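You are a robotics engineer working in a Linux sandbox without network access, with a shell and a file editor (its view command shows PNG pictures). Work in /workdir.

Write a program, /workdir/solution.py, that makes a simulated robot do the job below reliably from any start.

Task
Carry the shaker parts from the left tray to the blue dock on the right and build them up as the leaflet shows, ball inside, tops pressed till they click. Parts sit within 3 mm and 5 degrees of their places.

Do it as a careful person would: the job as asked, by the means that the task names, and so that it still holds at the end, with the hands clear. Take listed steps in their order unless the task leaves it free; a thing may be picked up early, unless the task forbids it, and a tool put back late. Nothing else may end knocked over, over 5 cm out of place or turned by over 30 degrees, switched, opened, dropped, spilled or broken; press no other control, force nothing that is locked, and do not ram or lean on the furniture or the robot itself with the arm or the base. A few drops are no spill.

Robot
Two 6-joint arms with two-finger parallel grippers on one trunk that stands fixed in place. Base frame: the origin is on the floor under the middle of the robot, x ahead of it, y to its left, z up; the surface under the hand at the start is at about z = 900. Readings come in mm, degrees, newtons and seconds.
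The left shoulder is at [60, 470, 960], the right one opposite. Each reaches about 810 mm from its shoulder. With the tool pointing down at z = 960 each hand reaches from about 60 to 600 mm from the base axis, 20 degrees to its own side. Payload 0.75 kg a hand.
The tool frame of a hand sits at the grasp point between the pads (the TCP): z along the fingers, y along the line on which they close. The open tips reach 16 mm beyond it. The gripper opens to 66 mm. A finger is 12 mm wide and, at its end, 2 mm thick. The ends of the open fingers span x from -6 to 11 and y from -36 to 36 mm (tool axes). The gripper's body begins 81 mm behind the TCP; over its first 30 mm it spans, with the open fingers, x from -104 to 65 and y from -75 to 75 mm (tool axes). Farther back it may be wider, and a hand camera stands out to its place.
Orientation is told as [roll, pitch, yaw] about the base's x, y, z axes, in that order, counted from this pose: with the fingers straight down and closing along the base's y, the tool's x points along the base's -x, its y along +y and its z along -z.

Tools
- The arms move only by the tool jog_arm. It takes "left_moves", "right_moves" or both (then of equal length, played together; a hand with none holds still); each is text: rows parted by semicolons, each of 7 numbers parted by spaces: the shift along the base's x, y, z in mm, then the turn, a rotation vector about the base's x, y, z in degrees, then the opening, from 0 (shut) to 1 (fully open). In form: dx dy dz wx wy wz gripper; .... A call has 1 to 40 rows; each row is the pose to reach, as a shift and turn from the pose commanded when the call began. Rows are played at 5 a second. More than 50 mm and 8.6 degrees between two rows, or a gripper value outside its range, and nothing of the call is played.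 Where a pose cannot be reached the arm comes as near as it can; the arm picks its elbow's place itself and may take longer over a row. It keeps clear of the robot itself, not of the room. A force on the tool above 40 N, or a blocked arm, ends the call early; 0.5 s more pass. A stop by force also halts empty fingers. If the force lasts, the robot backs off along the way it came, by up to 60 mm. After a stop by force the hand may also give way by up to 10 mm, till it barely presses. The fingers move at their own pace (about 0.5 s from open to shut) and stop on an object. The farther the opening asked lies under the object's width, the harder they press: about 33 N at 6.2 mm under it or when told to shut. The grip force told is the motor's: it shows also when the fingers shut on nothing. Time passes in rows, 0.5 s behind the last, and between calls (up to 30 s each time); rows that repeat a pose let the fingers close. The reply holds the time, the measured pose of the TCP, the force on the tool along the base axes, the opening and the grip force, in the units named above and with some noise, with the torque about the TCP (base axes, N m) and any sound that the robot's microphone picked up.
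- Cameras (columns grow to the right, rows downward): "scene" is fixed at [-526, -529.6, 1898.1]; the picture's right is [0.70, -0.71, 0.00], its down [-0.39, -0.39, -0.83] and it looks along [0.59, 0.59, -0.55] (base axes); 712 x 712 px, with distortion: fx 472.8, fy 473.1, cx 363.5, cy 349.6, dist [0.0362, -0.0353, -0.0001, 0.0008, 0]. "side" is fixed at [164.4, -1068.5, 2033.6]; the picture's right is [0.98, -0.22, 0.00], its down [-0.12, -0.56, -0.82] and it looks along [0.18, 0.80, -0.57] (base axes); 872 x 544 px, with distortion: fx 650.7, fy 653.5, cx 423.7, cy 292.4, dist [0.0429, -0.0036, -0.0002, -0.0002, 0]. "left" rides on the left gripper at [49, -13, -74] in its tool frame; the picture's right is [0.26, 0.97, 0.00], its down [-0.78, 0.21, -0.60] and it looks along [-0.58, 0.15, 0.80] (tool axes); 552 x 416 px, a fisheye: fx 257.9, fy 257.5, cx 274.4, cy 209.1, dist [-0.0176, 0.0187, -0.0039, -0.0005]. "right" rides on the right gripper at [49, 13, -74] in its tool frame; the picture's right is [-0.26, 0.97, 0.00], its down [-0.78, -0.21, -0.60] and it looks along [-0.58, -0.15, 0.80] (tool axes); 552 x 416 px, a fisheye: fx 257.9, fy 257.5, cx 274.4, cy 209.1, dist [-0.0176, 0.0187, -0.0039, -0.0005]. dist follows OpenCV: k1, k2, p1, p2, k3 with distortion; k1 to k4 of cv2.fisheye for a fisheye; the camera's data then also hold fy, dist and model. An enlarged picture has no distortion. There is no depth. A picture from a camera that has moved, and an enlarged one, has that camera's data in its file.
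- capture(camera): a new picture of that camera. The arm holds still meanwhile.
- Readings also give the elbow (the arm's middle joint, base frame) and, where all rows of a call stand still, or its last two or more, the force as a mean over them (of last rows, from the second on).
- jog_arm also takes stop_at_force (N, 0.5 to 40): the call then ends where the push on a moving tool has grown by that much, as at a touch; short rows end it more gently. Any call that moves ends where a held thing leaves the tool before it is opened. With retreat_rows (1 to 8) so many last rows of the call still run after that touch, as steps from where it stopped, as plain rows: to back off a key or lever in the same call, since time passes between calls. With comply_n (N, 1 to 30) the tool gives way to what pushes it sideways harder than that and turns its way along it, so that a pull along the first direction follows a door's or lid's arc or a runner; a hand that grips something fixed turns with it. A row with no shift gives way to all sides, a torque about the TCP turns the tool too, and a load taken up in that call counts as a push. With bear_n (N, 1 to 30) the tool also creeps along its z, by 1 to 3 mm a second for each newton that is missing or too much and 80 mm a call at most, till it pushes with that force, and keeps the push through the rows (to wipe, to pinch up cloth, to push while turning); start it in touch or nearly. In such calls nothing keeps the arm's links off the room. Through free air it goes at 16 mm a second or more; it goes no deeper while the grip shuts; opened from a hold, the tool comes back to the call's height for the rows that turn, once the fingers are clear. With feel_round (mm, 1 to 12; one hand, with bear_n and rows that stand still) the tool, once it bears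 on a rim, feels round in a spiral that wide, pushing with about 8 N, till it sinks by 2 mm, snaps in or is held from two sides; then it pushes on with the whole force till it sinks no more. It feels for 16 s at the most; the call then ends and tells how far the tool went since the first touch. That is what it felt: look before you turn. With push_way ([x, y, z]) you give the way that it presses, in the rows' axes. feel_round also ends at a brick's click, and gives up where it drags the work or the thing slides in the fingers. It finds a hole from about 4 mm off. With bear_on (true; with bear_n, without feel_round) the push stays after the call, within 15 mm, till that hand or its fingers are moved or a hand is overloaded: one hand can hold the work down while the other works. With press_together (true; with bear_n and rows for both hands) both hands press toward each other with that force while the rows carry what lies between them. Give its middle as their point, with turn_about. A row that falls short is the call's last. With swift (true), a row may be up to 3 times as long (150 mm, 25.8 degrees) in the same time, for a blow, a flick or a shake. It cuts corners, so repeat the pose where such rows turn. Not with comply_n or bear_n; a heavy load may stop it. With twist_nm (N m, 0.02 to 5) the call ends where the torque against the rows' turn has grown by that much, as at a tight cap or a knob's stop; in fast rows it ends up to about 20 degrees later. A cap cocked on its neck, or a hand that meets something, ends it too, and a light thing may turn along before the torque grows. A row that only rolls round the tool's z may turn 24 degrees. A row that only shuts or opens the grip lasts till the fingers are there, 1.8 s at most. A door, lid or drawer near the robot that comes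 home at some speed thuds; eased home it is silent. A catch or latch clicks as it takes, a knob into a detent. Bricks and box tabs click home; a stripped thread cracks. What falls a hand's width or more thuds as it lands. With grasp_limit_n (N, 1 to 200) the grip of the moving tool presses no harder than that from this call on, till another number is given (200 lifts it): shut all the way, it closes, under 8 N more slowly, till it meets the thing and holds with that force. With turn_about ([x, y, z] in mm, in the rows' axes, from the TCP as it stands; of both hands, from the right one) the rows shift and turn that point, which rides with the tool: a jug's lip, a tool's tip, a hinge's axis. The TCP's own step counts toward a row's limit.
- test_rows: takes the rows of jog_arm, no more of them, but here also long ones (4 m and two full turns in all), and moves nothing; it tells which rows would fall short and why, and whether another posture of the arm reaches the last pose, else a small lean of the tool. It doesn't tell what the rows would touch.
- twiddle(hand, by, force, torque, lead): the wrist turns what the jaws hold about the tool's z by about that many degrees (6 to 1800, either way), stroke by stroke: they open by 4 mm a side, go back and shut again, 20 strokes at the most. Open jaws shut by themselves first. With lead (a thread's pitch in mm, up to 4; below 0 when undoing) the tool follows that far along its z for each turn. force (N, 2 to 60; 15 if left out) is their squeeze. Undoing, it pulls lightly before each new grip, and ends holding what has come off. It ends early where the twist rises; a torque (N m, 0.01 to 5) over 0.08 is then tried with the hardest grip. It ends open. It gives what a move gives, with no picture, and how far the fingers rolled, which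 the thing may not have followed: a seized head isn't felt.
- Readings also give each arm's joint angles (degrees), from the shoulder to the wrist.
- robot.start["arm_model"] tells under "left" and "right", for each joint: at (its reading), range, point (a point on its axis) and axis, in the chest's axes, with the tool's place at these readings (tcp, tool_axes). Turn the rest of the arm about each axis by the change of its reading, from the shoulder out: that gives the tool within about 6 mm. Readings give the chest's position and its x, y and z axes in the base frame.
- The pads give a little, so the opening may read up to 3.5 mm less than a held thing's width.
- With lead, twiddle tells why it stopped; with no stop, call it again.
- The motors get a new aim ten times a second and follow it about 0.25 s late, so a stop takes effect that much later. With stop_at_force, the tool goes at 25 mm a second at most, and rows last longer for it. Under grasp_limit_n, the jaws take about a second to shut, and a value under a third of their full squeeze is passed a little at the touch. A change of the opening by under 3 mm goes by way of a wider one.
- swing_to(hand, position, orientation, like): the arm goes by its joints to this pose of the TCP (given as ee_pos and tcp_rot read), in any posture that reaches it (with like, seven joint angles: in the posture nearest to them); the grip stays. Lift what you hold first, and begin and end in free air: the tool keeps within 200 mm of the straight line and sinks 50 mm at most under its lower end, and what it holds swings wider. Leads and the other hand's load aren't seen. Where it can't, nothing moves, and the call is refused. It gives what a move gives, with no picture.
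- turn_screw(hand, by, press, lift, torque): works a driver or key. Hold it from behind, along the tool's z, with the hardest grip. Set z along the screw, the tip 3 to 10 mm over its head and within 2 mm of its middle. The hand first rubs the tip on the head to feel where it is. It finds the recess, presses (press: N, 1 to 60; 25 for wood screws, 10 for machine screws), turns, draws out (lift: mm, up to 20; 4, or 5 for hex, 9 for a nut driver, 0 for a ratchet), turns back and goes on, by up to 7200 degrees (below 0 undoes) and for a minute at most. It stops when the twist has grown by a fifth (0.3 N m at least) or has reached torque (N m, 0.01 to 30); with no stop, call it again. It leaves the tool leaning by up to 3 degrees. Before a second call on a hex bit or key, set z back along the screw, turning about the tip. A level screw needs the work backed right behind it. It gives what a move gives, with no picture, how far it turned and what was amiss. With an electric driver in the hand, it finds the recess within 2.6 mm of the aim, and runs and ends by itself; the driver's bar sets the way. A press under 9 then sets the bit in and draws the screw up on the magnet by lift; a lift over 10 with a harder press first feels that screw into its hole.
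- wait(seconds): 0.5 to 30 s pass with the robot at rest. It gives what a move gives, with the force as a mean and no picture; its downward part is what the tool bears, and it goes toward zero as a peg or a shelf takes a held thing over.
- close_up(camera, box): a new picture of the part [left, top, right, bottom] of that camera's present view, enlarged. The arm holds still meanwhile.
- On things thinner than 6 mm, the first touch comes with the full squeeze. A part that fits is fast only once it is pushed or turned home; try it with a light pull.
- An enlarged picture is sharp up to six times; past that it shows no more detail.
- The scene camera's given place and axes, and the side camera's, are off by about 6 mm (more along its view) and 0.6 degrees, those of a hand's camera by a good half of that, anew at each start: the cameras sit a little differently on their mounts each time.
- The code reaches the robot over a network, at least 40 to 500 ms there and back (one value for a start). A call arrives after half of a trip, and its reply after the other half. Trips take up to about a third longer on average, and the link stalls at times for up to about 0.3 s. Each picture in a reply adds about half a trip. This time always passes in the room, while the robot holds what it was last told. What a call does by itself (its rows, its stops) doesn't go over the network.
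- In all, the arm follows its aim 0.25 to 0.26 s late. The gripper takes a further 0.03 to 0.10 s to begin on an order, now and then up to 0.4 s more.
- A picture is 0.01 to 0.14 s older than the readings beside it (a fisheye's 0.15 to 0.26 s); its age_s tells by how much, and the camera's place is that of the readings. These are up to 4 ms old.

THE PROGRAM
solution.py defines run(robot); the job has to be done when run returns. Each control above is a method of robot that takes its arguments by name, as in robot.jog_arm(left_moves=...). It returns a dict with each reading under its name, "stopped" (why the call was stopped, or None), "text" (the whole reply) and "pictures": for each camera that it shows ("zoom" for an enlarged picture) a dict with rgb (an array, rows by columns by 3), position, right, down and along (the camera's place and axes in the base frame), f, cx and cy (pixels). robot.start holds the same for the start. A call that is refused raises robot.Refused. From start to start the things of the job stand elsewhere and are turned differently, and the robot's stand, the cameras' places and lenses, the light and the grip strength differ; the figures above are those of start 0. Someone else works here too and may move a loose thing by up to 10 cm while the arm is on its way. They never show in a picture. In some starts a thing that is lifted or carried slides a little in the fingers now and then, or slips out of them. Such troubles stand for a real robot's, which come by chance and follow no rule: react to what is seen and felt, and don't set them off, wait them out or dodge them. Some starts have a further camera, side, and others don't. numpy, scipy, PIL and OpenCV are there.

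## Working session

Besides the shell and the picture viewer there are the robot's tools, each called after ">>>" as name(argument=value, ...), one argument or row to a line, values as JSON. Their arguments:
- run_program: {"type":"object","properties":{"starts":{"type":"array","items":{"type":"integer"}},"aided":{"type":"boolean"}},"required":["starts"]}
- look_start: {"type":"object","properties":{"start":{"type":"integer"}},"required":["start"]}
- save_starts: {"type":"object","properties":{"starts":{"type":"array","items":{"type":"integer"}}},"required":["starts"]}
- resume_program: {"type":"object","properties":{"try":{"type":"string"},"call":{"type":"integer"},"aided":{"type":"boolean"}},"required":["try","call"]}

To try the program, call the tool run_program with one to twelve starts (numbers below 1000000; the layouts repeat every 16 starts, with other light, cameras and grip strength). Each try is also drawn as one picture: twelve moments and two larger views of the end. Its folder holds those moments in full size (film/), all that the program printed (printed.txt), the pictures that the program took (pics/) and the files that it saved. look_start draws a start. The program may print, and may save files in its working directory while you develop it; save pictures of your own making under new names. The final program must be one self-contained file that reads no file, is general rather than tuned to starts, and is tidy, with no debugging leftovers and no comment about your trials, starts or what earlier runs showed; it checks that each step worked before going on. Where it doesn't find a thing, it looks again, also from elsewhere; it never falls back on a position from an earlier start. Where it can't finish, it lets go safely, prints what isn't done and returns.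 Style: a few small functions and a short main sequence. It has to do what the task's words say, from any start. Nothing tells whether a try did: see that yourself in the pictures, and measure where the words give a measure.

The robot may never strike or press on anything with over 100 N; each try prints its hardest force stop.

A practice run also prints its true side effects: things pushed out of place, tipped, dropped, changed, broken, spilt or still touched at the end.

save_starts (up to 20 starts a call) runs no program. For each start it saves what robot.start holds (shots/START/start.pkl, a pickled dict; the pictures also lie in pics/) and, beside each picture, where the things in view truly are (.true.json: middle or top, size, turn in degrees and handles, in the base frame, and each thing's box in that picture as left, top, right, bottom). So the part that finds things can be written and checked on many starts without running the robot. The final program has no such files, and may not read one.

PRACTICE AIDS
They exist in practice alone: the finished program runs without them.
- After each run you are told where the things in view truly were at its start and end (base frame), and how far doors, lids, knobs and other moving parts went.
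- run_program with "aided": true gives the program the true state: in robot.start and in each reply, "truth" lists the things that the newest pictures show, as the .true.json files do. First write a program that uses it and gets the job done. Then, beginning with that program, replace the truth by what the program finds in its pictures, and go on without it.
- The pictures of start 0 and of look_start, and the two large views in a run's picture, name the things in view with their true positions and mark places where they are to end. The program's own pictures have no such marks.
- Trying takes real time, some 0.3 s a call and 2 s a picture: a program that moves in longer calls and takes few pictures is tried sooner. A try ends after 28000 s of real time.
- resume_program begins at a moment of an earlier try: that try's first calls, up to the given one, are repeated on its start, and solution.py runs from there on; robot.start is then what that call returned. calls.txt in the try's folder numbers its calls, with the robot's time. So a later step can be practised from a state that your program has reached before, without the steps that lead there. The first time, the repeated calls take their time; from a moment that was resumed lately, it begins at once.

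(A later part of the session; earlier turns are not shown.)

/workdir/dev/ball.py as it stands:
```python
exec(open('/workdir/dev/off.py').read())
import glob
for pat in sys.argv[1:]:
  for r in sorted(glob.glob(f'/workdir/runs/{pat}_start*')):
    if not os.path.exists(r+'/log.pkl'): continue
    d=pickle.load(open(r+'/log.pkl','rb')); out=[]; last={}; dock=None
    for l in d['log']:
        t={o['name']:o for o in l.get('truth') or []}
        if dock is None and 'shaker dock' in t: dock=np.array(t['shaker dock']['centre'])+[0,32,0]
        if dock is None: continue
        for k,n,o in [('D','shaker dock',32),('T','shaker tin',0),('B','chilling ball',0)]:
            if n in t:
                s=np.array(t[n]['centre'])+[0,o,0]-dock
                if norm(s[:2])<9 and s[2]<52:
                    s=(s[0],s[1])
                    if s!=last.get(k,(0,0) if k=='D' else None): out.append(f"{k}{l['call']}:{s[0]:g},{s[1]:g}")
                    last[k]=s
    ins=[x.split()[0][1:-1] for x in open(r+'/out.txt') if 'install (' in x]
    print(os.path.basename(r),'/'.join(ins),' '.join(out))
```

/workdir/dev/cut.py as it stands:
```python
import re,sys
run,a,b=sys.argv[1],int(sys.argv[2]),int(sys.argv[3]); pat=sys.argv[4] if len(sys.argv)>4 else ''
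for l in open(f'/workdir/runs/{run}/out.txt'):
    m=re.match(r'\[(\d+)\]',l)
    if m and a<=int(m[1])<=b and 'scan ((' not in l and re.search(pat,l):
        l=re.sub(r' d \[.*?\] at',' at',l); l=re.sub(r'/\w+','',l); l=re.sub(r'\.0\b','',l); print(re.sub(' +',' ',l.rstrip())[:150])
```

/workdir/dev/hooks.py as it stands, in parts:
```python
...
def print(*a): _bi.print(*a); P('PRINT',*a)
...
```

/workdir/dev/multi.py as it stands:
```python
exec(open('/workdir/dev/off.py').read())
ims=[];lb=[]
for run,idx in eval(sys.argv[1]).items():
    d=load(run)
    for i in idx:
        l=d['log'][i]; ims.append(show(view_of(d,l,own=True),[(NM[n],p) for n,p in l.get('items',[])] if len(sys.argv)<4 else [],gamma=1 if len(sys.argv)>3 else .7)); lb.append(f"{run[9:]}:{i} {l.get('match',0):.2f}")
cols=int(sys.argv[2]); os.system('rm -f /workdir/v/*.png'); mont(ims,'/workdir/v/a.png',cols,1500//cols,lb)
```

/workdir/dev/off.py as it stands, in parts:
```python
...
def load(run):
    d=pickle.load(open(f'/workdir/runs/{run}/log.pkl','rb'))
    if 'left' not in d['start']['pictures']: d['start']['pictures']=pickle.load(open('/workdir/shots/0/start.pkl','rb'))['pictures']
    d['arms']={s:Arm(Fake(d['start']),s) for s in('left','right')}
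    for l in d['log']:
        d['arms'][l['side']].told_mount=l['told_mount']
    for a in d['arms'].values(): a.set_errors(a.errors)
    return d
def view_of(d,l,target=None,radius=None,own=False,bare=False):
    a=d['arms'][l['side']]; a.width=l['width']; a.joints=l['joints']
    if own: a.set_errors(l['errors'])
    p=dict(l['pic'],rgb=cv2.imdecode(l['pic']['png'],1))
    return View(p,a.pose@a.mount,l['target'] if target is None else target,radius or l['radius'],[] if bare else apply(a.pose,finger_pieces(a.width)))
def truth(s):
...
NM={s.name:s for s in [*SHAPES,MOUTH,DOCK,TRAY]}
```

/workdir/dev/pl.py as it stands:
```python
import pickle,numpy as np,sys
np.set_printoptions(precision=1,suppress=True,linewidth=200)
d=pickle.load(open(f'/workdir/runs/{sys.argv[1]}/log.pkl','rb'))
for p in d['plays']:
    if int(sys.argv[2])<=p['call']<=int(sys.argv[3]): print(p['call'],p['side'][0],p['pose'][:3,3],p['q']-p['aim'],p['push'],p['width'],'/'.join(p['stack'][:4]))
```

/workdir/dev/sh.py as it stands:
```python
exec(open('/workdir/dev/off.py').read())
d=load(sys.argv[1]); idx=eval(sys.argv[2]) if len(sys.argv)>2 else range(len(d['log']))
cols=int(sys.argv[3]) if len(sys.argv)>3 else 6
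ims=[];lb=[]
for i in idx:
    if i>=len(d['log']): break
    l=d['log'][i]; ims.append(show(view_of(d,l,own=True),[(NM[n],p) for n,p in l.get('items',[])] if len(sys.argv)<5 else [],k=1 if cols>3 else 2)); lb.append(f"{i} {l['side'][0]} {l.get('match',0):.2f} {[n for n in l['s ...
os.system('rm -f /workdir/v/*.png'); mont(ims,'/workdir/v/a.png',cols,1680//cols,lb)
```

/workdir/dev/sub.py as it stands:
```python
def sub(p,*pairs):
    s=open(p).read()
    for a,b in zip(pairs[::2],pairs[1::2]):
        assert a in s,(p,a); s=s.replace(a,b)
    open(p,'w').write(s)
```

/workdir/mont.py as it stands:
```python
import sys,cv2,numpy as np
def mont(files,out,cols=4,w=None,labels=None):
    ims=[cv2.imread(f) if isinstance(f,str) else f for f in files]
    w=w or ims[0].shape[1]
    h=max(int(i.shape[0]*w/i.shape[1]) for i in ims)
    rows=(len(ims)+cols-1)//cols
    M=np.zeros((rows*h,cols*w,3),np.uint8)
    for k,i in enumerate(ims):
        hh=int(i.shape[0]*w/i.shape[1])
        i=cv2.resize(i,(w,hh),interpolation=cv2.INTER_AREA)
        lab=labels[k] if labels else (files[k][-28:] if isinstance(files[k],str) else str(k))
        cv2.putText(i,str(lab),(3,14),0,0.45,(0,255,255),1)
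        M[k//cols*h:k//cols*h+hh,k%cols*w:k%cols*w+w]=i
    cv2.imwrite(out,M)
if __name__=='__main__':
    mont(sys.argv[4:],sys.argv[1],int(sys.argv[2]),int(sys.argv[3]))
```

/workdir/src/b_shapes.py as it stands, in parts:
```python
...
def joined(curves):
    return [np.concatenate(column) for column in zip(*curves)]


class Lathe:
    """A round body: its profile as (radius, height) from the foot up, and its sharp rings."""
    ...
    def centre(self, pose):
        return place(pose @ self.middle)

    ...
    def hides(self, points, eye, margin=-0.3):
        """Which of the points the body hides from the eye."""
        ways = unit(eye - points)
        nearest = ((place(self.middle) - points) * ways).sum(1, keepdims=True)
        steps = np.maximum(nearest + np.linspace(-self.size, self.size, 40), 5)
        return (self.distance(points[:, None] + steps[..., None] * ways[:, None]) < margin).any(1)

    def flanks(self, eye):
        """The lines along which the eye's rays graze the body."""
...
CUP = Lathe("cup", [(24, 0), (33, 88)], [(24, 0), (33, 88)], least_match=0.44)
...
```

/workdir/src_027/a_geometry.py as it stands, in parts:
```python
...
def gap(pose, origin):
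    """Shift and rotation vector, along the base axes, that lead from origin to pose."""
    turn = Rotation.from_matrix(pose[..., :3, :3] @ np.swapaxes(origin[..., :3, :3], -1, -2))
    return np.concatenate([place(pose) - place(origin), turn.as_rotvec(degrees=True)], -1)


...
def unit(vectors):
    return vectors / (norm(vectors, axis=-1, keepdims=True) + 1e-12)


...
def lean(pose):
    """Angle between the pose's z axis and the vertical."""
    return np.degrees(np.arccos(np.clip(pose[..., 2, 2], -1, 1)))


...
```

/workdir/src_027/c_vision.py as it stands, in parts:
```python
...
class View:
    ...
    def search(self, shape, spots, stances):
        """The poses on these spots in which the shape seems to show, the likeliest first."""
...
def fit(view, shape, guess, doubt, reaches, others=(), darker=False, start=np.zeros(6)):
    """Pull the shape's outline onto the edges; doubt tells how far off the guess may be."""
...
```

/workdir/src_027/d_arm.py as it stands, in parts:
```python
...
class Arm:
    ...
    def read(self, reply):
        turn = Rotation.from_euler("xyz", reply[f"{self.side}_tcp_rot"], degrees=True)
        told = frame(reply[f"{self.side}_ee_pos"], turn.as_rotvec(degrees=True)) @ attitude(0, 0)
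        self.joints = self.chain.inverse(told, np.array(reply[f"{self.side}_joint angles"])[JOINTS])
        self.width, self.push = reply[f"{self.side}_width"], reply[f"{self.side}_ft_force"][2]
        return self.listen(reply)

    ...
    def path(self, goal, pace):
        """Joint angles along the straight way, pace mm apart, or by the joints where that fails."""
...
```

View /workdir/v/a.png

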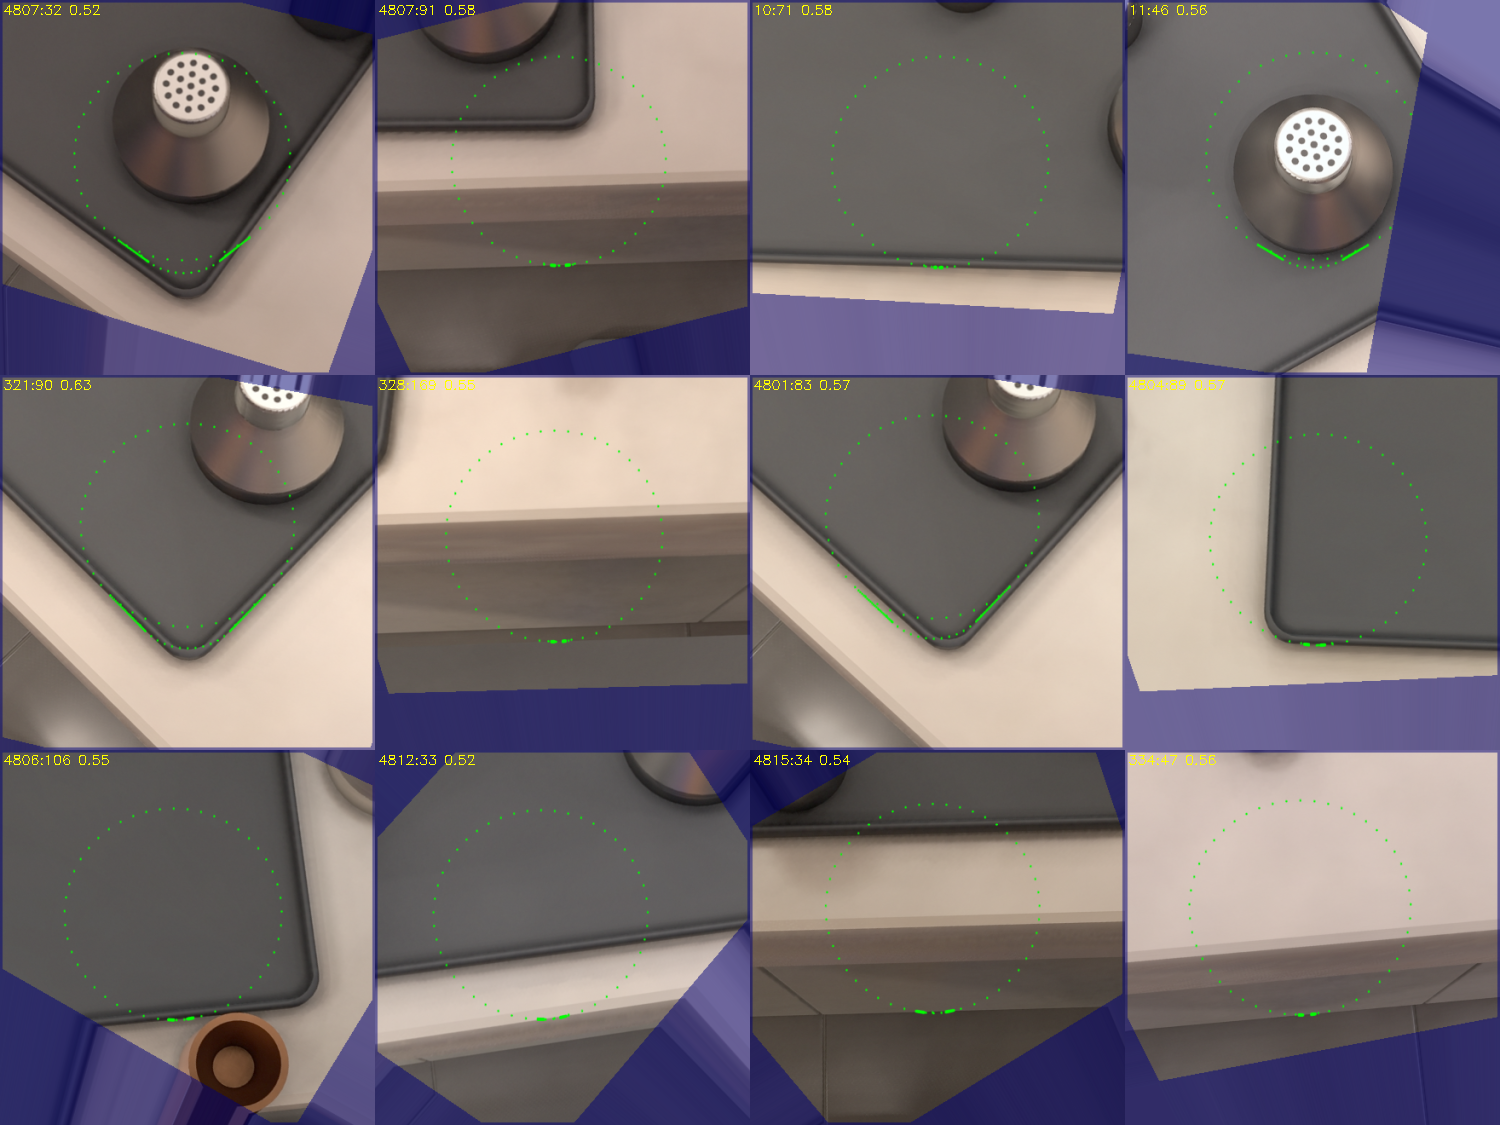

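```bash
cd /workdir && nproc && cat > dev/thin.py <<'E'
import os; os.environ['OMP_NUM_THREADS']='1'; os.environ['OPENBLAS_NUM_THREADS']='1'
exec(open('/workdir/dev/off.py').read())
import re, multiprocessing as mp
cv2.setNumThreads(1)
K=[1e-6]
def _outline(self, eye):
    points, tangents = joined([*self.rings, *self.flanks(eye)])
    length = np.cumsum(norm(np.cross(tangents, unit(eye - points)), axis=1))
    shown = ~self.hides(points, eye) & (np.diff(length // K[0], prepend=-1) > 0)
    return points[shown], tangents[shown]
Lathe.outline=_outline
TN={"tin's mouth":'shaker tin','tin':'shaker tin','ball':'chilling ball','strainer':'strainer top','cap':'shaker cap','jigger':'copper jigger'}
KS=(1e-6,0.35,0.5,0.7)
def job(run):
    d=load(run); out=[]
    T=truth(int(re.search(r'start(\d+)',run).group(1))); cups=np.array(list(T.get('cups',{(0,0,0):0})))
    for i,l in enumerate(d['log']):
        if not l.get('items') or 'others' not in l: continue
        name,pose=l['items'][0]; shape=NM[name]
        if name=='ball': continue
        tr=cups if name=='cup' else np.array([t['centre'] for t in l['truth'] or [] if t['name']==TN.get(name)] or [shape.centre(pose) if 'seat' in name else (0,0,0)])
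        dist=norm(tr-shape.centre(pose),axis=1).min()
        v=view_of(d,l,own=True); others=[(NM[n],p) for n,p in l['others'] if n!='cup' or norm(cups-CUP.centre(p),axis=1).min()<25]
        res=[]
        for k in KS:
            K[0]=k; s=fit(v,shape,pose,l['doubt'],(1,0.6),others); res.append((s.match,norm(gap(s.pose,pose)[:3])))
        where=[n for n in l['stack'] if n not in('sight','sightings','measure','remeasure')][0]
        out.append((run,i,name,where,dist,lean(pose),res))
    return out
if __name__=='__main__':
    runs=[r for r in sorted(os.listdir('runs')) if re.match(r'0(2[04678]|3[01])_start',r) and os.path.exists(f'runs/{r}/log.pkl')]
    with mp.Pool() as p: R=sum(p.map(job,runs,1),[])
    pickle.dump(R,open('/tmp/thin.pkl','wb'))
E
time python dev/thin.py; cat > /tmp/t2.py <<'E'
import pickle,numpy as np
np.set_printoptions(precision=2,suppress=True,linewidth=200)
R=pickle.load(open('/tmp/thin.pkl','rb'))
for name in ['tin',"tin's mouth",'strainer','cap','jigger','cup','shaker seat','jigger seat']:
    for lab,sel,q in [('notice true',lambda r:r[3]=='notice' and r[4]<18,[0,2,10,50]),('notice false',lambda r:r[3]=='notice' and r[4]>=18,[50,90,98,100]),('measure true',lambda r:r[3]!='notice' and r[4]<18,[0,2,10,50])]:
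        M=np.array([[m for m,_ in r[6]] for r in R if r[2]==name and sel(r)])
        if len(M): print(f'{name:12s}{lab:13s}{len(M):4d}',*np.percentile(M,q,axis=0).T)
E
python /tmp/t2.py
```

```text
2
tin         notice true   121 [0.57 0.6  0.67 0.79] [0.57 0.6  0.68 0.79] [0.56 0.6  0.67 0.79] [0.57 0.62 0.68 0.78]
tin         notice false   12 [0.47 0.51 0.53 0.54] [0.41 0.5  0.53 0.54] [0.37 0.5  0.53 0.54] [0.36 0.48 0.52 0.53]
tin         measure true  583 [0.44 0.67 0.74 0.85] [0.44 0.64 0.74 0.84] [0.44 0.62 0.73 0.84] [0.4  0.62 0.73 0.84]
tin's mouth measure true   23 [0.71 0.72 0.74 0.8 ] [0.57 0.59 0.72 0.78] [0.54 0.57 0.71 0.77] [0.55 0.57 0.7  0.78]
strainer    notice true   243 [0.25 0.39 0.73 0.78] [0.25 0.39 0.73 0.78] [0.25 0.38 0.72 0.78] [0.24 0.38 0.72 0.79]
strainer    notice false   64 [0.4  0.53 0.6  0.61] [0.4  0.53 0.6  0.61] [0.4  0.51 0.57 0.62] [0.4  0.51 0.56 0.62]
strainer    measure true  530 [0.39 0.65 0.72 0.82] [0.39 0.62 0.72 0.81] [0.38 0.61 0.72 0.81] [0.37 0.62 0.72 0.81]
cap         notice true   123 [0.46 0.64 0.7  0.8 ] [0.45 0.64 0.7  0.8 ] [0.44 0.64 0.7  0.8 ] [0.43 0.65 0.71 0.8 ]
cap         notice false  108 [0.36 0.45 0.5  0.55] [0.36 0.45 0.5  0.55] [0.35 0.45 0.51 0.56] [0.34 0.46 0.51 0.54]
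cap         measure true  395 [0.68 0.73 0.79 0.87] [0.59 0.73 0.79 0.86] [0.59 0.72 0.78 0.86] [0.58 0.73 0.79 0.87]
jigger      notice true   154 [0.76 0.8  0.88 0.93] [0.76 0.82 0.88 0.94] [0.76 0.84 0.88 0.94] [0.75 0.83 0.88 0.95]
jigger      notice false    8 [0.38 0.48 0.58 0.6 ] [0.35 0.49 0.57 0.59] [0.36 0.49 0.57 0.59] [0.35 0.49 0.55 0.57]
jigger      measure true  450 [0.52 0.82 0.89 0.94] [0.52 0.82 0.9  0.94] [0.54 0.82 0.91 0.94] [0.57 0.84 0.91 0.95]
cup         notice true    81 [0.29 0.45 0.57 0.64] [0.29 0.45 0.57 0.64] [0.29 0.45 0.57 0.64] [0.3  0.45 0.57 0.64]
cup         notice false  119 [0.34 0.5  0.56 0.61] [0.31 0.38 0.44 0.53] [0.28 0.36 0.4  0.48] [0.26 0.33 0.38 0.45]
shaker seat measure true   37 [0.8  0.8  0.81 0.89] [0.81 0.81 0.83 0.9 ] [0.82 0.83 0.85 0.9 ] [0.83 0.83 0.86 0.9 ]
jigger seat measure true   33 [0.89 0.9  0.93 0.98] [0.89 0.9  0.93 0.98] [0.9  0.91 0.95 0.99] [0.92 0.92 0.95 0.98]
real	1m43.374s
user	3m14.917s
sys	0m5.772s
```

```bash
cd /workdir && cat > /tmp/t3.py <<'E'
import pickle,numpy as np,os
R=pickle.load(open('/tmp/thin.pkl','rb'))
S={}
for r in R:
    m=r[6][2][0]
    if (r[2]=='strainer' and r[3]=='notice' and ((r[4]>=18 and m>0.49) or (r[4]<18 and m<0.55))) or (r[3]!='notice' and r[4]<18 and m<0.56):
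        print(r[:5],round(r[5]),round(m,2)); S.setdefault(r[0],[]).append(r[1])
os.system(f'python dev/multi.py "{S}" 7')
E
python /tmp/t3.py
```

```text
('020_start11', 67, 'strainer', 'notice', np.float64(114.3928446519653)) 0 0.5
('020_start14', 85, 'strainer', 'pick', np.float64(2.9545759086827563)) 0 0.55
('020_start8', 53, 'tin', 'check_hold', np.float64(8.361576138018)) 0 0.44
('020_start8', 54, 'tin', 'check_hold', np.float64(6.410333300163154)) 1 0.51
('024_start322', 101, 'strainer', 'notice', np.float64(23.35467858409395)) 175 0.51
('024_start322', 107, 'strainer', 'notice', np.float64(22.809951331321198)) 177 0.52
('024_start322', 109, 'strainer', 'notice', np.float64(7.429281375096251)) 116 0.38
('024_start322', 122, 'strainer', 'notice', np.float64(22.49261575536508)) 176 0.53
('024_start322', 125, 'strainer', 'notice', np.float64(13.334181984458047)) 116 0.41
('024_start322', 140, 'strainer', 'notice', np.float64(23.296223925082735)) 178 0.51
('024_start322', 148, 'strainer', 'notice', np.float64(5.226471310742116)) 116 0.42
('024_start322', 151, 'strainer', 'notice', np.float64(22.363444455716)) 175 0.55
('024_start322', 154, 'strainer', 'notice', np.float64(23.280516505515273)) 175 0.58
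('024_start322', 157, 'strainer', 'notice', np.float64(10.509766834802624)) 116 0.36
('024_start322', 180, 'strainer', 'notice', np.float64(23.52950043829702)) 175 0.62
('024_start322', 186, 'strainer', 'notice', np.float64(21.58395070400837)) 177 0.5
('024_start322', 192, 'strainer', 'notice', np.float64(7.438533391210005)) 115 0.46
('024_start322', 197, 'strainer', 'notice', np.float64(13.690632155538244)) 116 0.44
('024_start322', 199, 'strainer', 'notice', np.float64(18.87285731343521)) 175 0.51
('024_start322', 221, 'strainer', 'notice', np.float64(24.189829250779045)) 176 0.49
('024_start322', 227, 'strainer', 'notice', np.float64(6.832931528825225)) 106 0.45
('024_start322', 230, 'strainer', 'notice', np.float64(19.961070313698162)) 178 0.5
('024_start324', 137, 'strainer', 'notice', np.float64(20.778079144234376)) 177 0.53
('024_start324', 147, 'strainer', 'notice', np.float64(23.723216725082533)) 180 0.5
('024_start327', 113, 'tin', 'bring_over', np.float64(11.906242021255734)) 0 0.55
('026_start328', 112, 'tin', 'bring_over', np.float64(1.4329596152552013)) 0 0.48
('026_start328', 113, 'strainer', 'check_hold', np.float64(13.76578149586939)) 2 0.39
('026_start328', 114, 'strainer', 'check_hold', np.float64(13.43730459053189)) 1 0.4
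('026_start328', 115, 'strainer', 'check_hold', np.float64(13.882870899247347)) 2 0.38
('027_start329', 74, 'strainer', 'notice', np.float64(10.552792273207443)) 0 0.4
('027_start329', 77, 'strainer', 'notice', np.float64(11.1716779626979)) 0 0.5
('027_start329', 79, 'strainer', 'notice', np.float64(9.129192094110497)) 0 0.36
('027_start329', 82, 'strainer', 'notice', np.float64(17.567643364691037)) 116 0.32
('027_start329', 86, 'strainer', 'notice', np.float64(11.04617099847154)) 0 0.49
('027_start329', 87, 'strainer', 'notice', np.float64(11.746934657013018)) 116 0.35
('027_start334', 85, 'tin', 'bring_over', np.float64(7.430028574488567)) 0 0.5
('031_start4800', 134, 'jigger', 'check_hold', np.float64(6.6033437282503895)) 1 0.54
('031_start4802', 100, "tin's mouth", 'bring_over', np.float64(7.4851168573096665)) 0 0.54
('031_start4806', 56, 'strainer', 'notice', np.float64(11.150397135967465)) 0 0.25
('031_start4807', 83, 'strainer', 'pick', np.float64(5.662895868349905)) 0 0.52
('031_start4807', 107, 'strainer', 'pick', np.float64(5.657530585588812)) 0 0.53
('031_start4807', 156, 'strainer', 'pick', np.float64(5.64717005214233)) 0 0.53
('031_start4807', 167, 'strainer', 'pick', np.float64(5.6381583180531045)) 0 0.53
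('031_start4807', 178, 'strainer', 'pick', np.float64(5.788240761773761)) 0 0.49
('031_start4807', 188, 'strainer', 'pick', np.float64(5.568327992978592)) 0 0.52
```

View /workdir/v/a.png

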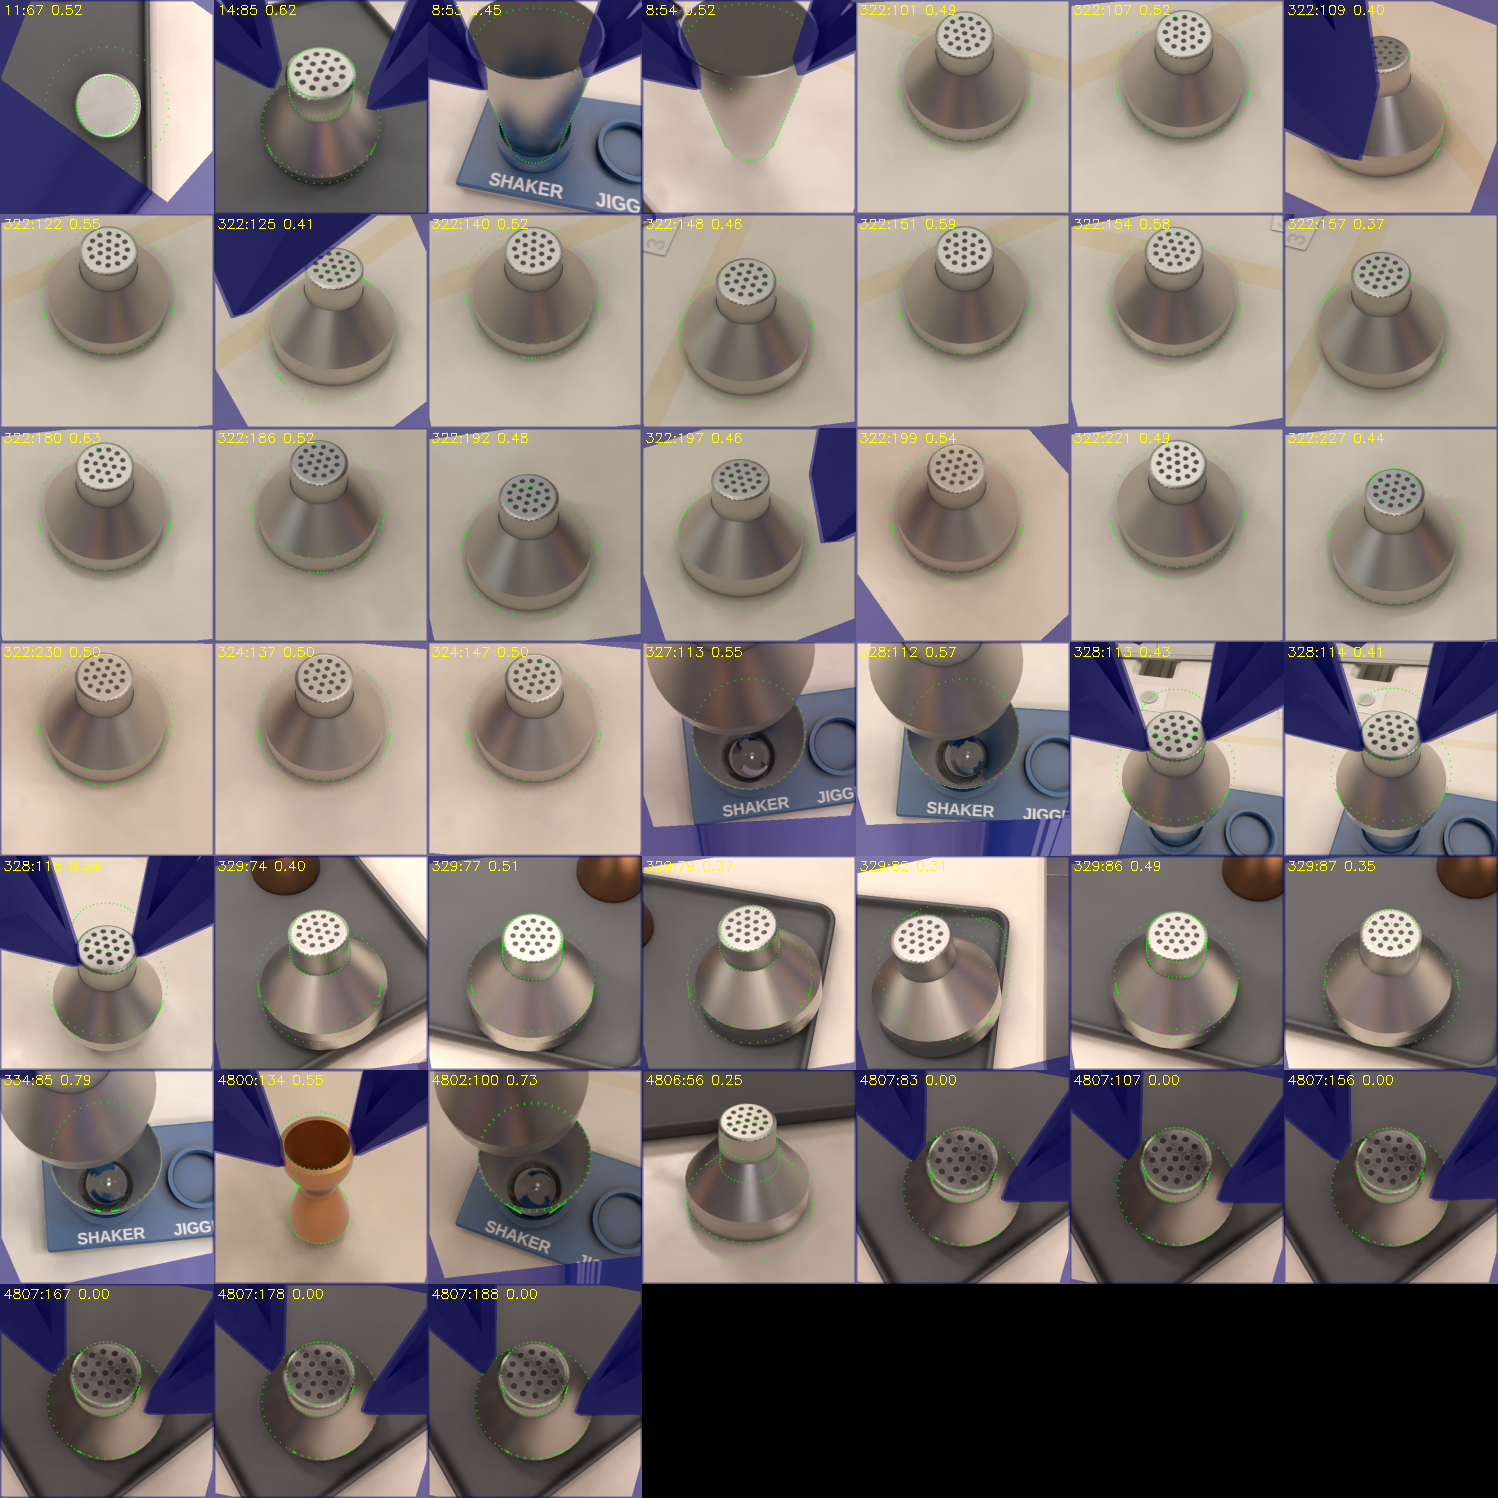

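```bash
cd /workdir && cp -r src src_031 && cat dev/sub.py && python - <<'E'
import sys; sys.path.insert(0,'dev')
from sub import sub
sub('src/b_shapes.py','''        points, tangents = joined([*self.rings, *self.flanks(eye)])
        shown = ~self.hides(points, eye)
''','''        points, tangents = joined([*self.rings, *self.flanks(eye)])
        stretch = np.cumsum(norm(np.cross(tangents, unit(eye - points)), axis=1))
        spaced = np.diff(stretch // 0.6, prepend=-1) > 0    # a foreshortened edge gets fewer points
        shown = spaced & ~self.hides(points, eye)
''')
E
python dev/cut.py 031_start4802 300 520 | cut -c1-200 | grep -v " l "; python dev/ball.py 031 | cut -c1-600
```

```text
def sub(p,*pairs):
    s=open(p).read()
    for a,b in zip(pairs[::2],pairs[1::2]):
        assert a in s,(p,a); s=s.replace(a,b)
    open(p,'w').write(s)
[301] plan ('right', 'ball', '0.1', 'tilt 0')
[306] #77 r pick ball 0.92 at [316.1 -13. 916. ] lean 0 ([321, -13, 916], 0)
[312] #78 r pick ball 0.94 at [316.1 -12.5 916.2] lean 0 ([321, -13, 916], 0)
[321] #79 r pick ball 0.80 at [315.9 -13. 916.7] lean 0 ([321, -13, 916], 0)
[325] #80 r check_hold ball 0.92 at [316.6 -13.5 953.2] lean 0.1 ([321, -13, 953], 0)
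[325] pick ('right', 'ball', 'tilt 0 width 30.3')
[325] placing lean 0 tilt 0
[329] #81 r bring_over tin's mouth 0.83 at [ 363.5 -239. 969.1] lean 0.5 ([371, -238, 969], 0)
[332] #82 r check_hold ball 0.71 at [ 366.3 -238.1 1055.3] lean 0.3 ([371, -238, 1057], 0)
[348] landed [-0.35 -0.41 7.77] 1.7
[350] #83 r check_hold ball 0.84 at [ 362.4 -240.6 1026.3] lean 0.3 ([368, -240, 1026], 1)
[357] landed [-0.47 -0.42 -0.04] 1.1
[364] #84 r seen_at_goal ball 1.00 at [ 361.8 -239.5 936.6] lean 0.5 ([368, -239, 936], 2)
[364] seen_at_goal ('ball', True)
[364] install ('ball', 490.1)
[373] plan ('right', 'strainer', '13.1', 'tilt 50')
[376] free_spot [313.85 30. 923.16]
[376] plan ('left', 'strainer', '0', 'tilt 0')
[376] plan ('right', 'strainer', '13.2', 'tilt 50')
[394] pick ('left', 'strainer', 'tilt 0 width 26.2')
[394] placing lean 0 tilt 1
[403] landed [-0.21 0.52 1.06] 11.9
[410] plan ('right', 'strainer', '0.6', 'tilt 10')
[416] #96 r pick strainer 0.71 at [315.1 27.6 926.1] lean 0.2 ([319, 27, 926], 0)
[422] #97 r pick strainer 0.72 at [315. 27.6 926.4] lean 0.2 ([319, 27, 926], 0)
[429] #98 r pick strainer 0.68 at [315.1 27.2 927. ] lean 0.2 ([319, 27, 926], 0)
[433] #99 r check_hold strainer 0.90 [0.9, 0.89] at [315.7 27.9 962.3] lean 0.6 ([320, 28, 961], 0)
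[433] pick ('right', 'strainer', 'tilt 10 width 26.6')
[433] placing lean 0 tilt 10
[437] #100 r bring_over tin's mouth 0.73 at [ 363.6 -238.9 969. ] lean 0.4 ([371, -238, 969], 0)
[440] #101 r check_hold strainer 0.94 [0.94, 0.94] at [ 365.2 -239.1 1066.5] lean 0.7 ([372, -238, 1065], 1)
[453] landed [-0.03 0.18 1.52] 9.3
[455] #102 r check_hold strainer 0.95 [0.95, 0.96] at [ 364.2 -238.9 1040.2] lean 0.6 ([371, -238, 1040], 1)
[459] HEARD snap jog_arm ['play', 'nudge', 'press', 'put_on'] [4.4, 3.8, 14.1]
[470] #103 r seen_at_goal strainer 0.82 [0.82, 0.86] at [ 364.1 -238.8 1039.8] lean 0.5 ([371, -238, 1039], 0)
[470] seen_at_goal ('strainer', True)
[470] install ('strainer', 631.4)
[479] plan ('right', 'cap', '43673179100.9', 'tilt 10')
[485] free_spot [314.46 -10. 917. ]
[485] plan ('left', 'cap', '3.8', 'tilt 5')
[485] plan ('right', 'cap', '43673179101.1', 'tilt 10')
[503] pick ('left', 'cap', 'tilt 5 width 33')
[503] placing lean 0 tilt 5
[513] landed [ 0.28 -0.28 0.3 ] 10.2
031_start4800 206/318/429/554/663 T197:1,1 T206:1,0 B318:0,1 T412:1,1 B412:0,2
031_start4801 235/347/465/577/686 T224:1,1 T235:0,1 B347:0,1 B465:-1,1 B561:-1,0
031_start4802 246/364/470/580/690 T236:1,0 B364:-2,-1 B455:-2,-2 B470:-3,-1 B567:-3,-2
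031_start4803 255/374/443/517/576 T246:1,0 B374:0,0 B443:0,1 B517:1,1
031_start4804 352/465/577/684/1002 T342:1,1 B465:0,0 B560:0,1
031_start4805 223/341/443/555/655 T211:2,0 T220:1,-1 T341:1,0 B341:1,0 B443:2,0
031_start4806 310/422/495/609/769 T301:1,0 B422:1,0 B495:2,-4
031_start4807 196/317 T186:2,0 T196:1,0 B317:0,0
031_start4812 206/330/443/505/609 T196:2,0 T206:1,0 B330:1,1 T443:1,1 B443:0,1 B505:-1,1
031_start4815 258/375/546/621/828 T248:1,-1 B375:0,0 T531:1,0 B531:1,0 B546:0,1
```

```bash
cd /workdir && python dev/sh.py 031_start4802 "[81,82,83,84]" 2 && python dev/pl.py 031_start4802 332 362 | cut -c1-200; python dev/cut.py 031_start4806 400 500 | cut -c1-200 | grep -v " l ";  python dev/pl.py 031_start4806 462 495 | cut -c1-200
```

```text
333 r [ 365.1 -237.6 1062.6] [-0.2  2.1 -0.6 -0.   0.8  0. ] 2.7 30.3 follow/move/settle/bring_over
334 r [ 365.3 -237.3 1061.1] [-0.2  2.1 -0.6 -0.   0.8  0.1] 2.5 30.3 nudge/land/put_in_ball/install
335 r [ 364.9 -237.5 1058.9] [-0.2  2.1 -0.5 -0.   0.7  0.1] 1.7 30.3 nudge/land/put_in_ball/install
336 r [ 365.  -237.  1056.4] [-0.1  2.1 -0.3 -0.   0.4 -0.1] 1.8 30.3 nudge/land/put_in_ball/install
337 r [ 364.8 -237.  1054.9] [-0.1  2.1 -0.3 -0.   0.5 -0.1] 2.8 30.3 nudge/land/put_in_ball/install
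338 r [ 364.3 -237.4 1052.5] [-0.1  2.  -0.1 -0.   0.4 -0.2] 2.2 30.3 nudge/land/put_in_ball/install
339 r [ 364.6 -236.9 1051.1] [-0.   2.  -0.1 -0.   0.3 -0.1] 2.7 30.3 nudge/land/put_in_ball/install
340 r [ 364.9 -236.7 1049.6] [ 0.   2.  -0.1 -0.   0.2 -0.1] 3.0 30.3 nudge/land/put_in_ball/install
341 r [ 364.6 -237.1 1047.4] [ 0.   2.   0.1 -0.   0.1 -0.1] 2.5 30.3 nudge/land/put_in_ball/install
342 r [ 365.  -236.8 1047.4] [ 0.1  2.  -0.1 -0.   0.2 -0.1] 1.8 30.3 nudge/land/put_in_ball/install
343 r [ 364.6 -237.  1045.8] [ 0.1  1.9 -0.1 -0.   0.3 -0.1] 1.8 30.3 nudge/land/put_in_ball/install
344 r [ 364.6 -237.5 1044.4] [ 0.1  1.9 -0.1 -0.   0.3 -0.1] 1.1 30.3 nudge/land/put_in_ball/install
345 r [ 365.  -237.3 1044. ] [ 0.1  1.9 -0.3 -0.   0.4 -0.1] 2.2 30.3 nudge/land/put_in_ball/install
346 r [ 364.6 -237.7 1041.4] [ 0.1  1.8  0.1 -0.   0.2 -0.1] 2.6 30.3 nudge/land/put_in_ball/install
347 r [ 364.9 -237.5 1040.8] [ 0.1  1.8 -0.1 -0.   0.4 -0.1] 1.6 30.3 nudge/land/put_in_ball/install
348 r [ 364.7 -237.7 1039.2] [ 0.1  1.8 -0.1 -0.   0.5 -0.1] 1.7 30.3 nudge/land/put_in_ball/install
351 r [ 365.7 -237.2 1038.9] [ 0.   1.8 -0.3 -0.1  0.7 -0. ] 0.9 30.3 nudge/land/put_in_ball/install
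352 r [ 365.8 -236.8 1038.4] [ 0.   1.8 -0.5 -0.1  0.8  0. ] 2.0 30.3 nudge/land/put_in_ball/install
353 r [ 365.9 -236.4 1037.9] [ 0.1  1.7 -0.6 -0.1  0.9  0.1] 2.6 30.3 nudge/land/put_in_ball/install
354 r [ 365.9 -236.8 1035.3] [ 0.   1.7 -0.4 -0.1  0.6  0.1] 1.7 30.3 nudge/land/put_in_ball/install
355 r [ 366.2 -236.6 1035.2] [-0.   1.7 -0.6 -0.1  0.8  0.1] 1.7 30.3 nudge/land/put_in_ball/install
356 r [ 366.7 -236.2 1033.7] [-0.   1.6 -0.6 -0.1  0.5 -0. ] 2.0 30.3 nudge/land/put_in_ball/install
357 r [ 365.4 -236.9 1029.7] [-0.   1.6 -0.  -0.1  0.2  0.1] 1.1 30.3 nudge/land/put_in_ball/install
358 r [ 365.4 -237.  1029.6] [-0.1  1.6 -0.   0.   0.2 -0. ] -0.1 35.3 grip/put_in_ball/install/persist
359 r [ 365.4 -237.  1029.7] [-0.1  1.6 -0.   0.   0.2 -0. ] 0.8 20.2 grip/put_in_ball/install/persist
360 r [ 365.7 -236.7 1077.2] [-0.1  0.6  0.6  0.  -0.2 -0.1] -3.3 20.2 follow/move/put_in_ball/install
361 r [ 386.3 -209.9 1105.1] [-0.2  0.5  0.2 -0.2 -0.2 -0.2] -5.5 20.2 follow/travel/approach/seen_at_goal
362 r [ 386.3 -209.7 1105.2] [-0.2  0.5  0.1 -0.1 -0.1 -0.3] -3.4 65.6 grip/approach/seen_at_goal/verify
[405] landed [ 0.36 -0.11 7.98] 2.2
[407] #101 r check_hold ball 0.99 at [ 418.5 -387.1 1029. ] lean 0.3 ([419, -388, 1028], 0)
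[415] landed [-0.11 -0.12 -0.26] 2.2
[422] #102 r seen_at_goal ball 1.00 at [ 420.6 -386.6 937.3] lean 0.7 ([421, -388, 936], 0)
[422] seen_at_goal ('ball', True)
[422] install ('ball', 618.6)
[433] plan ('right', 'strainer', '3.6', 'tilt 25')
[437] #109 r pick strainer 0.75 at [415.8 52.7 925.7] lean 0 ([417, 52, 926], 0)
[442] #110 r pick strainer 0.73 at [416.1 52. 926. ] lean 0 ([417, 52, 926], 0)
[446] #111 r pick strainer 0.76 at [415.3 51.8 926.3] lean 0.1 ([417, 52, 926], 0)
[450] #112 r check_hold strainer 0.87 [0.87, 0.87] at [414.5 49.2 961.5] lean 0.9 ([416, 50, 961], 0)
[450] pick ('right', 'strainer', 'tilt 25 width 26.6')
[450] placing lean 0 tilt 25
[455] #113 r bring_over tin's mouth 0.77 at [ 419.6 -387.2 970.4] lean 0.7 ([421, -388, 969], 0)
[458] #114 r check_hold strainer 0.90 [0.9, 0.89] at [ 420.2 -388.6 1065.3] lean 1.1 ([421, -389, 1064], 1)
[477] landed [ 0.46 -0.02 0. ] 7.4
[479] #115 r check_hold strainer 0.89 [0.89, 0.89] at [ 420.4 -387.3 1040.7] lean 0.8 ([422, -388, 1040], 1)
[484] HEARD snap jog_arm ['play', 'nudge', 'press', 'put_on'] [3.6, -0.3, 14.6]
[495] #116 r seen_at_goal strainer 0.83 [0.83, 0.82] at [ 420. -386.9 1039.8] lean 0.4 ([421, -388, 1039], 0)
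[495] seen_at_goal ('strainer', True)
[495] install ('strainer', 718.3)
462 r [ 417.1 -388.3 1088.1] [ 0.   1.7 -0.3 -0.3  0.9  0.3] 2.1 26.6 nudge/land/put_on/install
463 r [ 417.4 -387.8 1087.1] [ 0.   1.7 -0.3 -0.2  0.8  0.1] 2.3 26.6 nudge/land/put_on/install
464 r [ 417.5 -387.3 1085. ] [ 0.   1.7 -0.2 -0.   0.6 -0. ] 2.6 26.6 nudge/land/put_on/install
465 r [ 416.8 -387.4 1083. ] [ 0.1  1.6 -0.  -0.   0.5 -0. ] 2.9 26.6 nudge/land/put_on/install
466 r [ 417.2 -387.3 1082.5] [ 0.1  1.6 -0.2 -0.   0.7 -0. ] 2.2 26.6 nudge/land/put_on/install
467 r [ 417.1 -387.7 1080.8] [ 0.1  1.6 -0.2 -0.   0.7  0. ] 2.7 26.6 nudge/land/put_on/install
468 r [ 417.4 -387.6 1080.4] [ 0.1  1.6 -0.3 -0.1  0.7  0. ] 2.4 26.6 nudge/land/put_on/install
469 r [ 417.6 -387.6 1079.9] [ 0.1  1.5 -0.4 -0.1  0.8  0. ] 2.0 26.6 nudge/land/put_on/install
470 r [ 417.4 -387.9 1076.7] [ 0.1  1.6 -0.2 -0.   0.5 -0. ] 2.4 26.6 nudge/land/put_on/install
471 r [ 417.2 -388.  1075.6] [ 0.1  1.5 -0.2 -0.   0.6 -0.1] 2.2 26.6 nudge/land/put_on/install
472 r [ 417.3 -387.8 1074.3] [ 0.1  1.5 -0.3 -0.   0.6 -0. ] 2.1 26.6 nudge/land/put_on/install
473 r [ 416.9 -388.3 1072.4] [ 0.   1.4 -0.1  0.   0.6 -0.1] 2.2 26.6 nudge/land/put_on/install
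474 r [ 417.4 -388.  1071.4] [ 0.1  1.5 -0.2 -0.   0.6 -0.1] 3.2 26.6 nudge/land/put_on/install
475 r [ 417.4 -387.9 1070.6] [ 0.1  1.4 -0.2 -0.   0.6 -0.1] 5.6 26.6 nudge/land/put_on/install
476 r [ 417.6 -387.9 1070.5] [ 0.1  1.3 -0.4 -0.   0.6 -0.1] 5.5 26.6 nudge/land/put_on/install
477 r [ 417.8 -387.8 1070.4] [ 0.1  1.2 -0.5 -0.   0.6 -0.1] 7.4 26.6 nudge/land/put_on/install
480 r [ 417.4 -388.  1070.2] [-0.   0.8 -0.3 -0.1  0.3 -0.1] 9.2 26.6 nudge/press/put_on/install
481 r [ 417.4 -388.  1070.1] [-0.   0.6 -0.3 -0.1  0.1 -0.1] 10.4 26.6 nudge/press/put_on/install
482 r [ 417.  -388.  1070.1] [-0.   0.4 -0.5 -0.1  0.2 -0.1] 11.1 26.6 nudge/press/put_on/install
483 r [ 417.5 -387.9 1069.7] [-0.1  0.4 -0.7 -0.1  0.3 -0.1] 12.7 26.6 nudge/press/put_on/install
484 r [ 417.6 -388.5 1069. ] [-0.1  0.2 -0.8 -0.4  0.3 -0.1] 14.6 26.6 nudge/press/put_on/install
485 r [ 417.6 -388.4 1069. ] [-0.1  0.3 -0.5 -0.4 -0.1 -0.1] 12.2 26.6 nudge/relax/put_on/install
486 r [ 417.5 -388.4 1069. ] [-0.2  0.3 -0.2 -0.4 -0.4 -0.1] 10.3 26.6 nudge/relax/put_on/install
487 r [ 417.2 -388.4 1069. ] [-0.2  0.3  0.  -0.4 -0.6 -0. ] 6.2 26.6 nudge/relax/put_on/install
488 r [ 416.8 -388.2 1069.2] [-0.2  0.3  0.2 -0.4 -0.7 -0.1] 3.9 26.6 nudge/relax/put_on/install
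489 r [ 416.1 -387.5 1069. ] [-0.2  0.2  0.3 -0.2 -0.6 -0.1] 1.0 42.0 grip/release/put_on/install
490 r [ 414.8 -387.9 1109.9] [ 0.   0.2  0.9 -0.  -0.   0. ] -4.7 42.0 follow/move/release/put_on
491 r [ 414.1 -388.  1109.7] [-0.   0.1  0.9  0.1  0.2 -0.1] -0.8 65.9 grip/release/put_on/install
492 r [ 413.3 -388.1 1117.8] [ 0.1  0.2  1.2  0.  -0.3  0.1] -4.2 65.9 follow/move/travel/approach
493 r [ 384.4 -392.1 1151.8] [-0.2  0.3  0.7 -0.2  0.1  0. ] -4.8 65.9 follow/travel/approach/seen_at_goal
```

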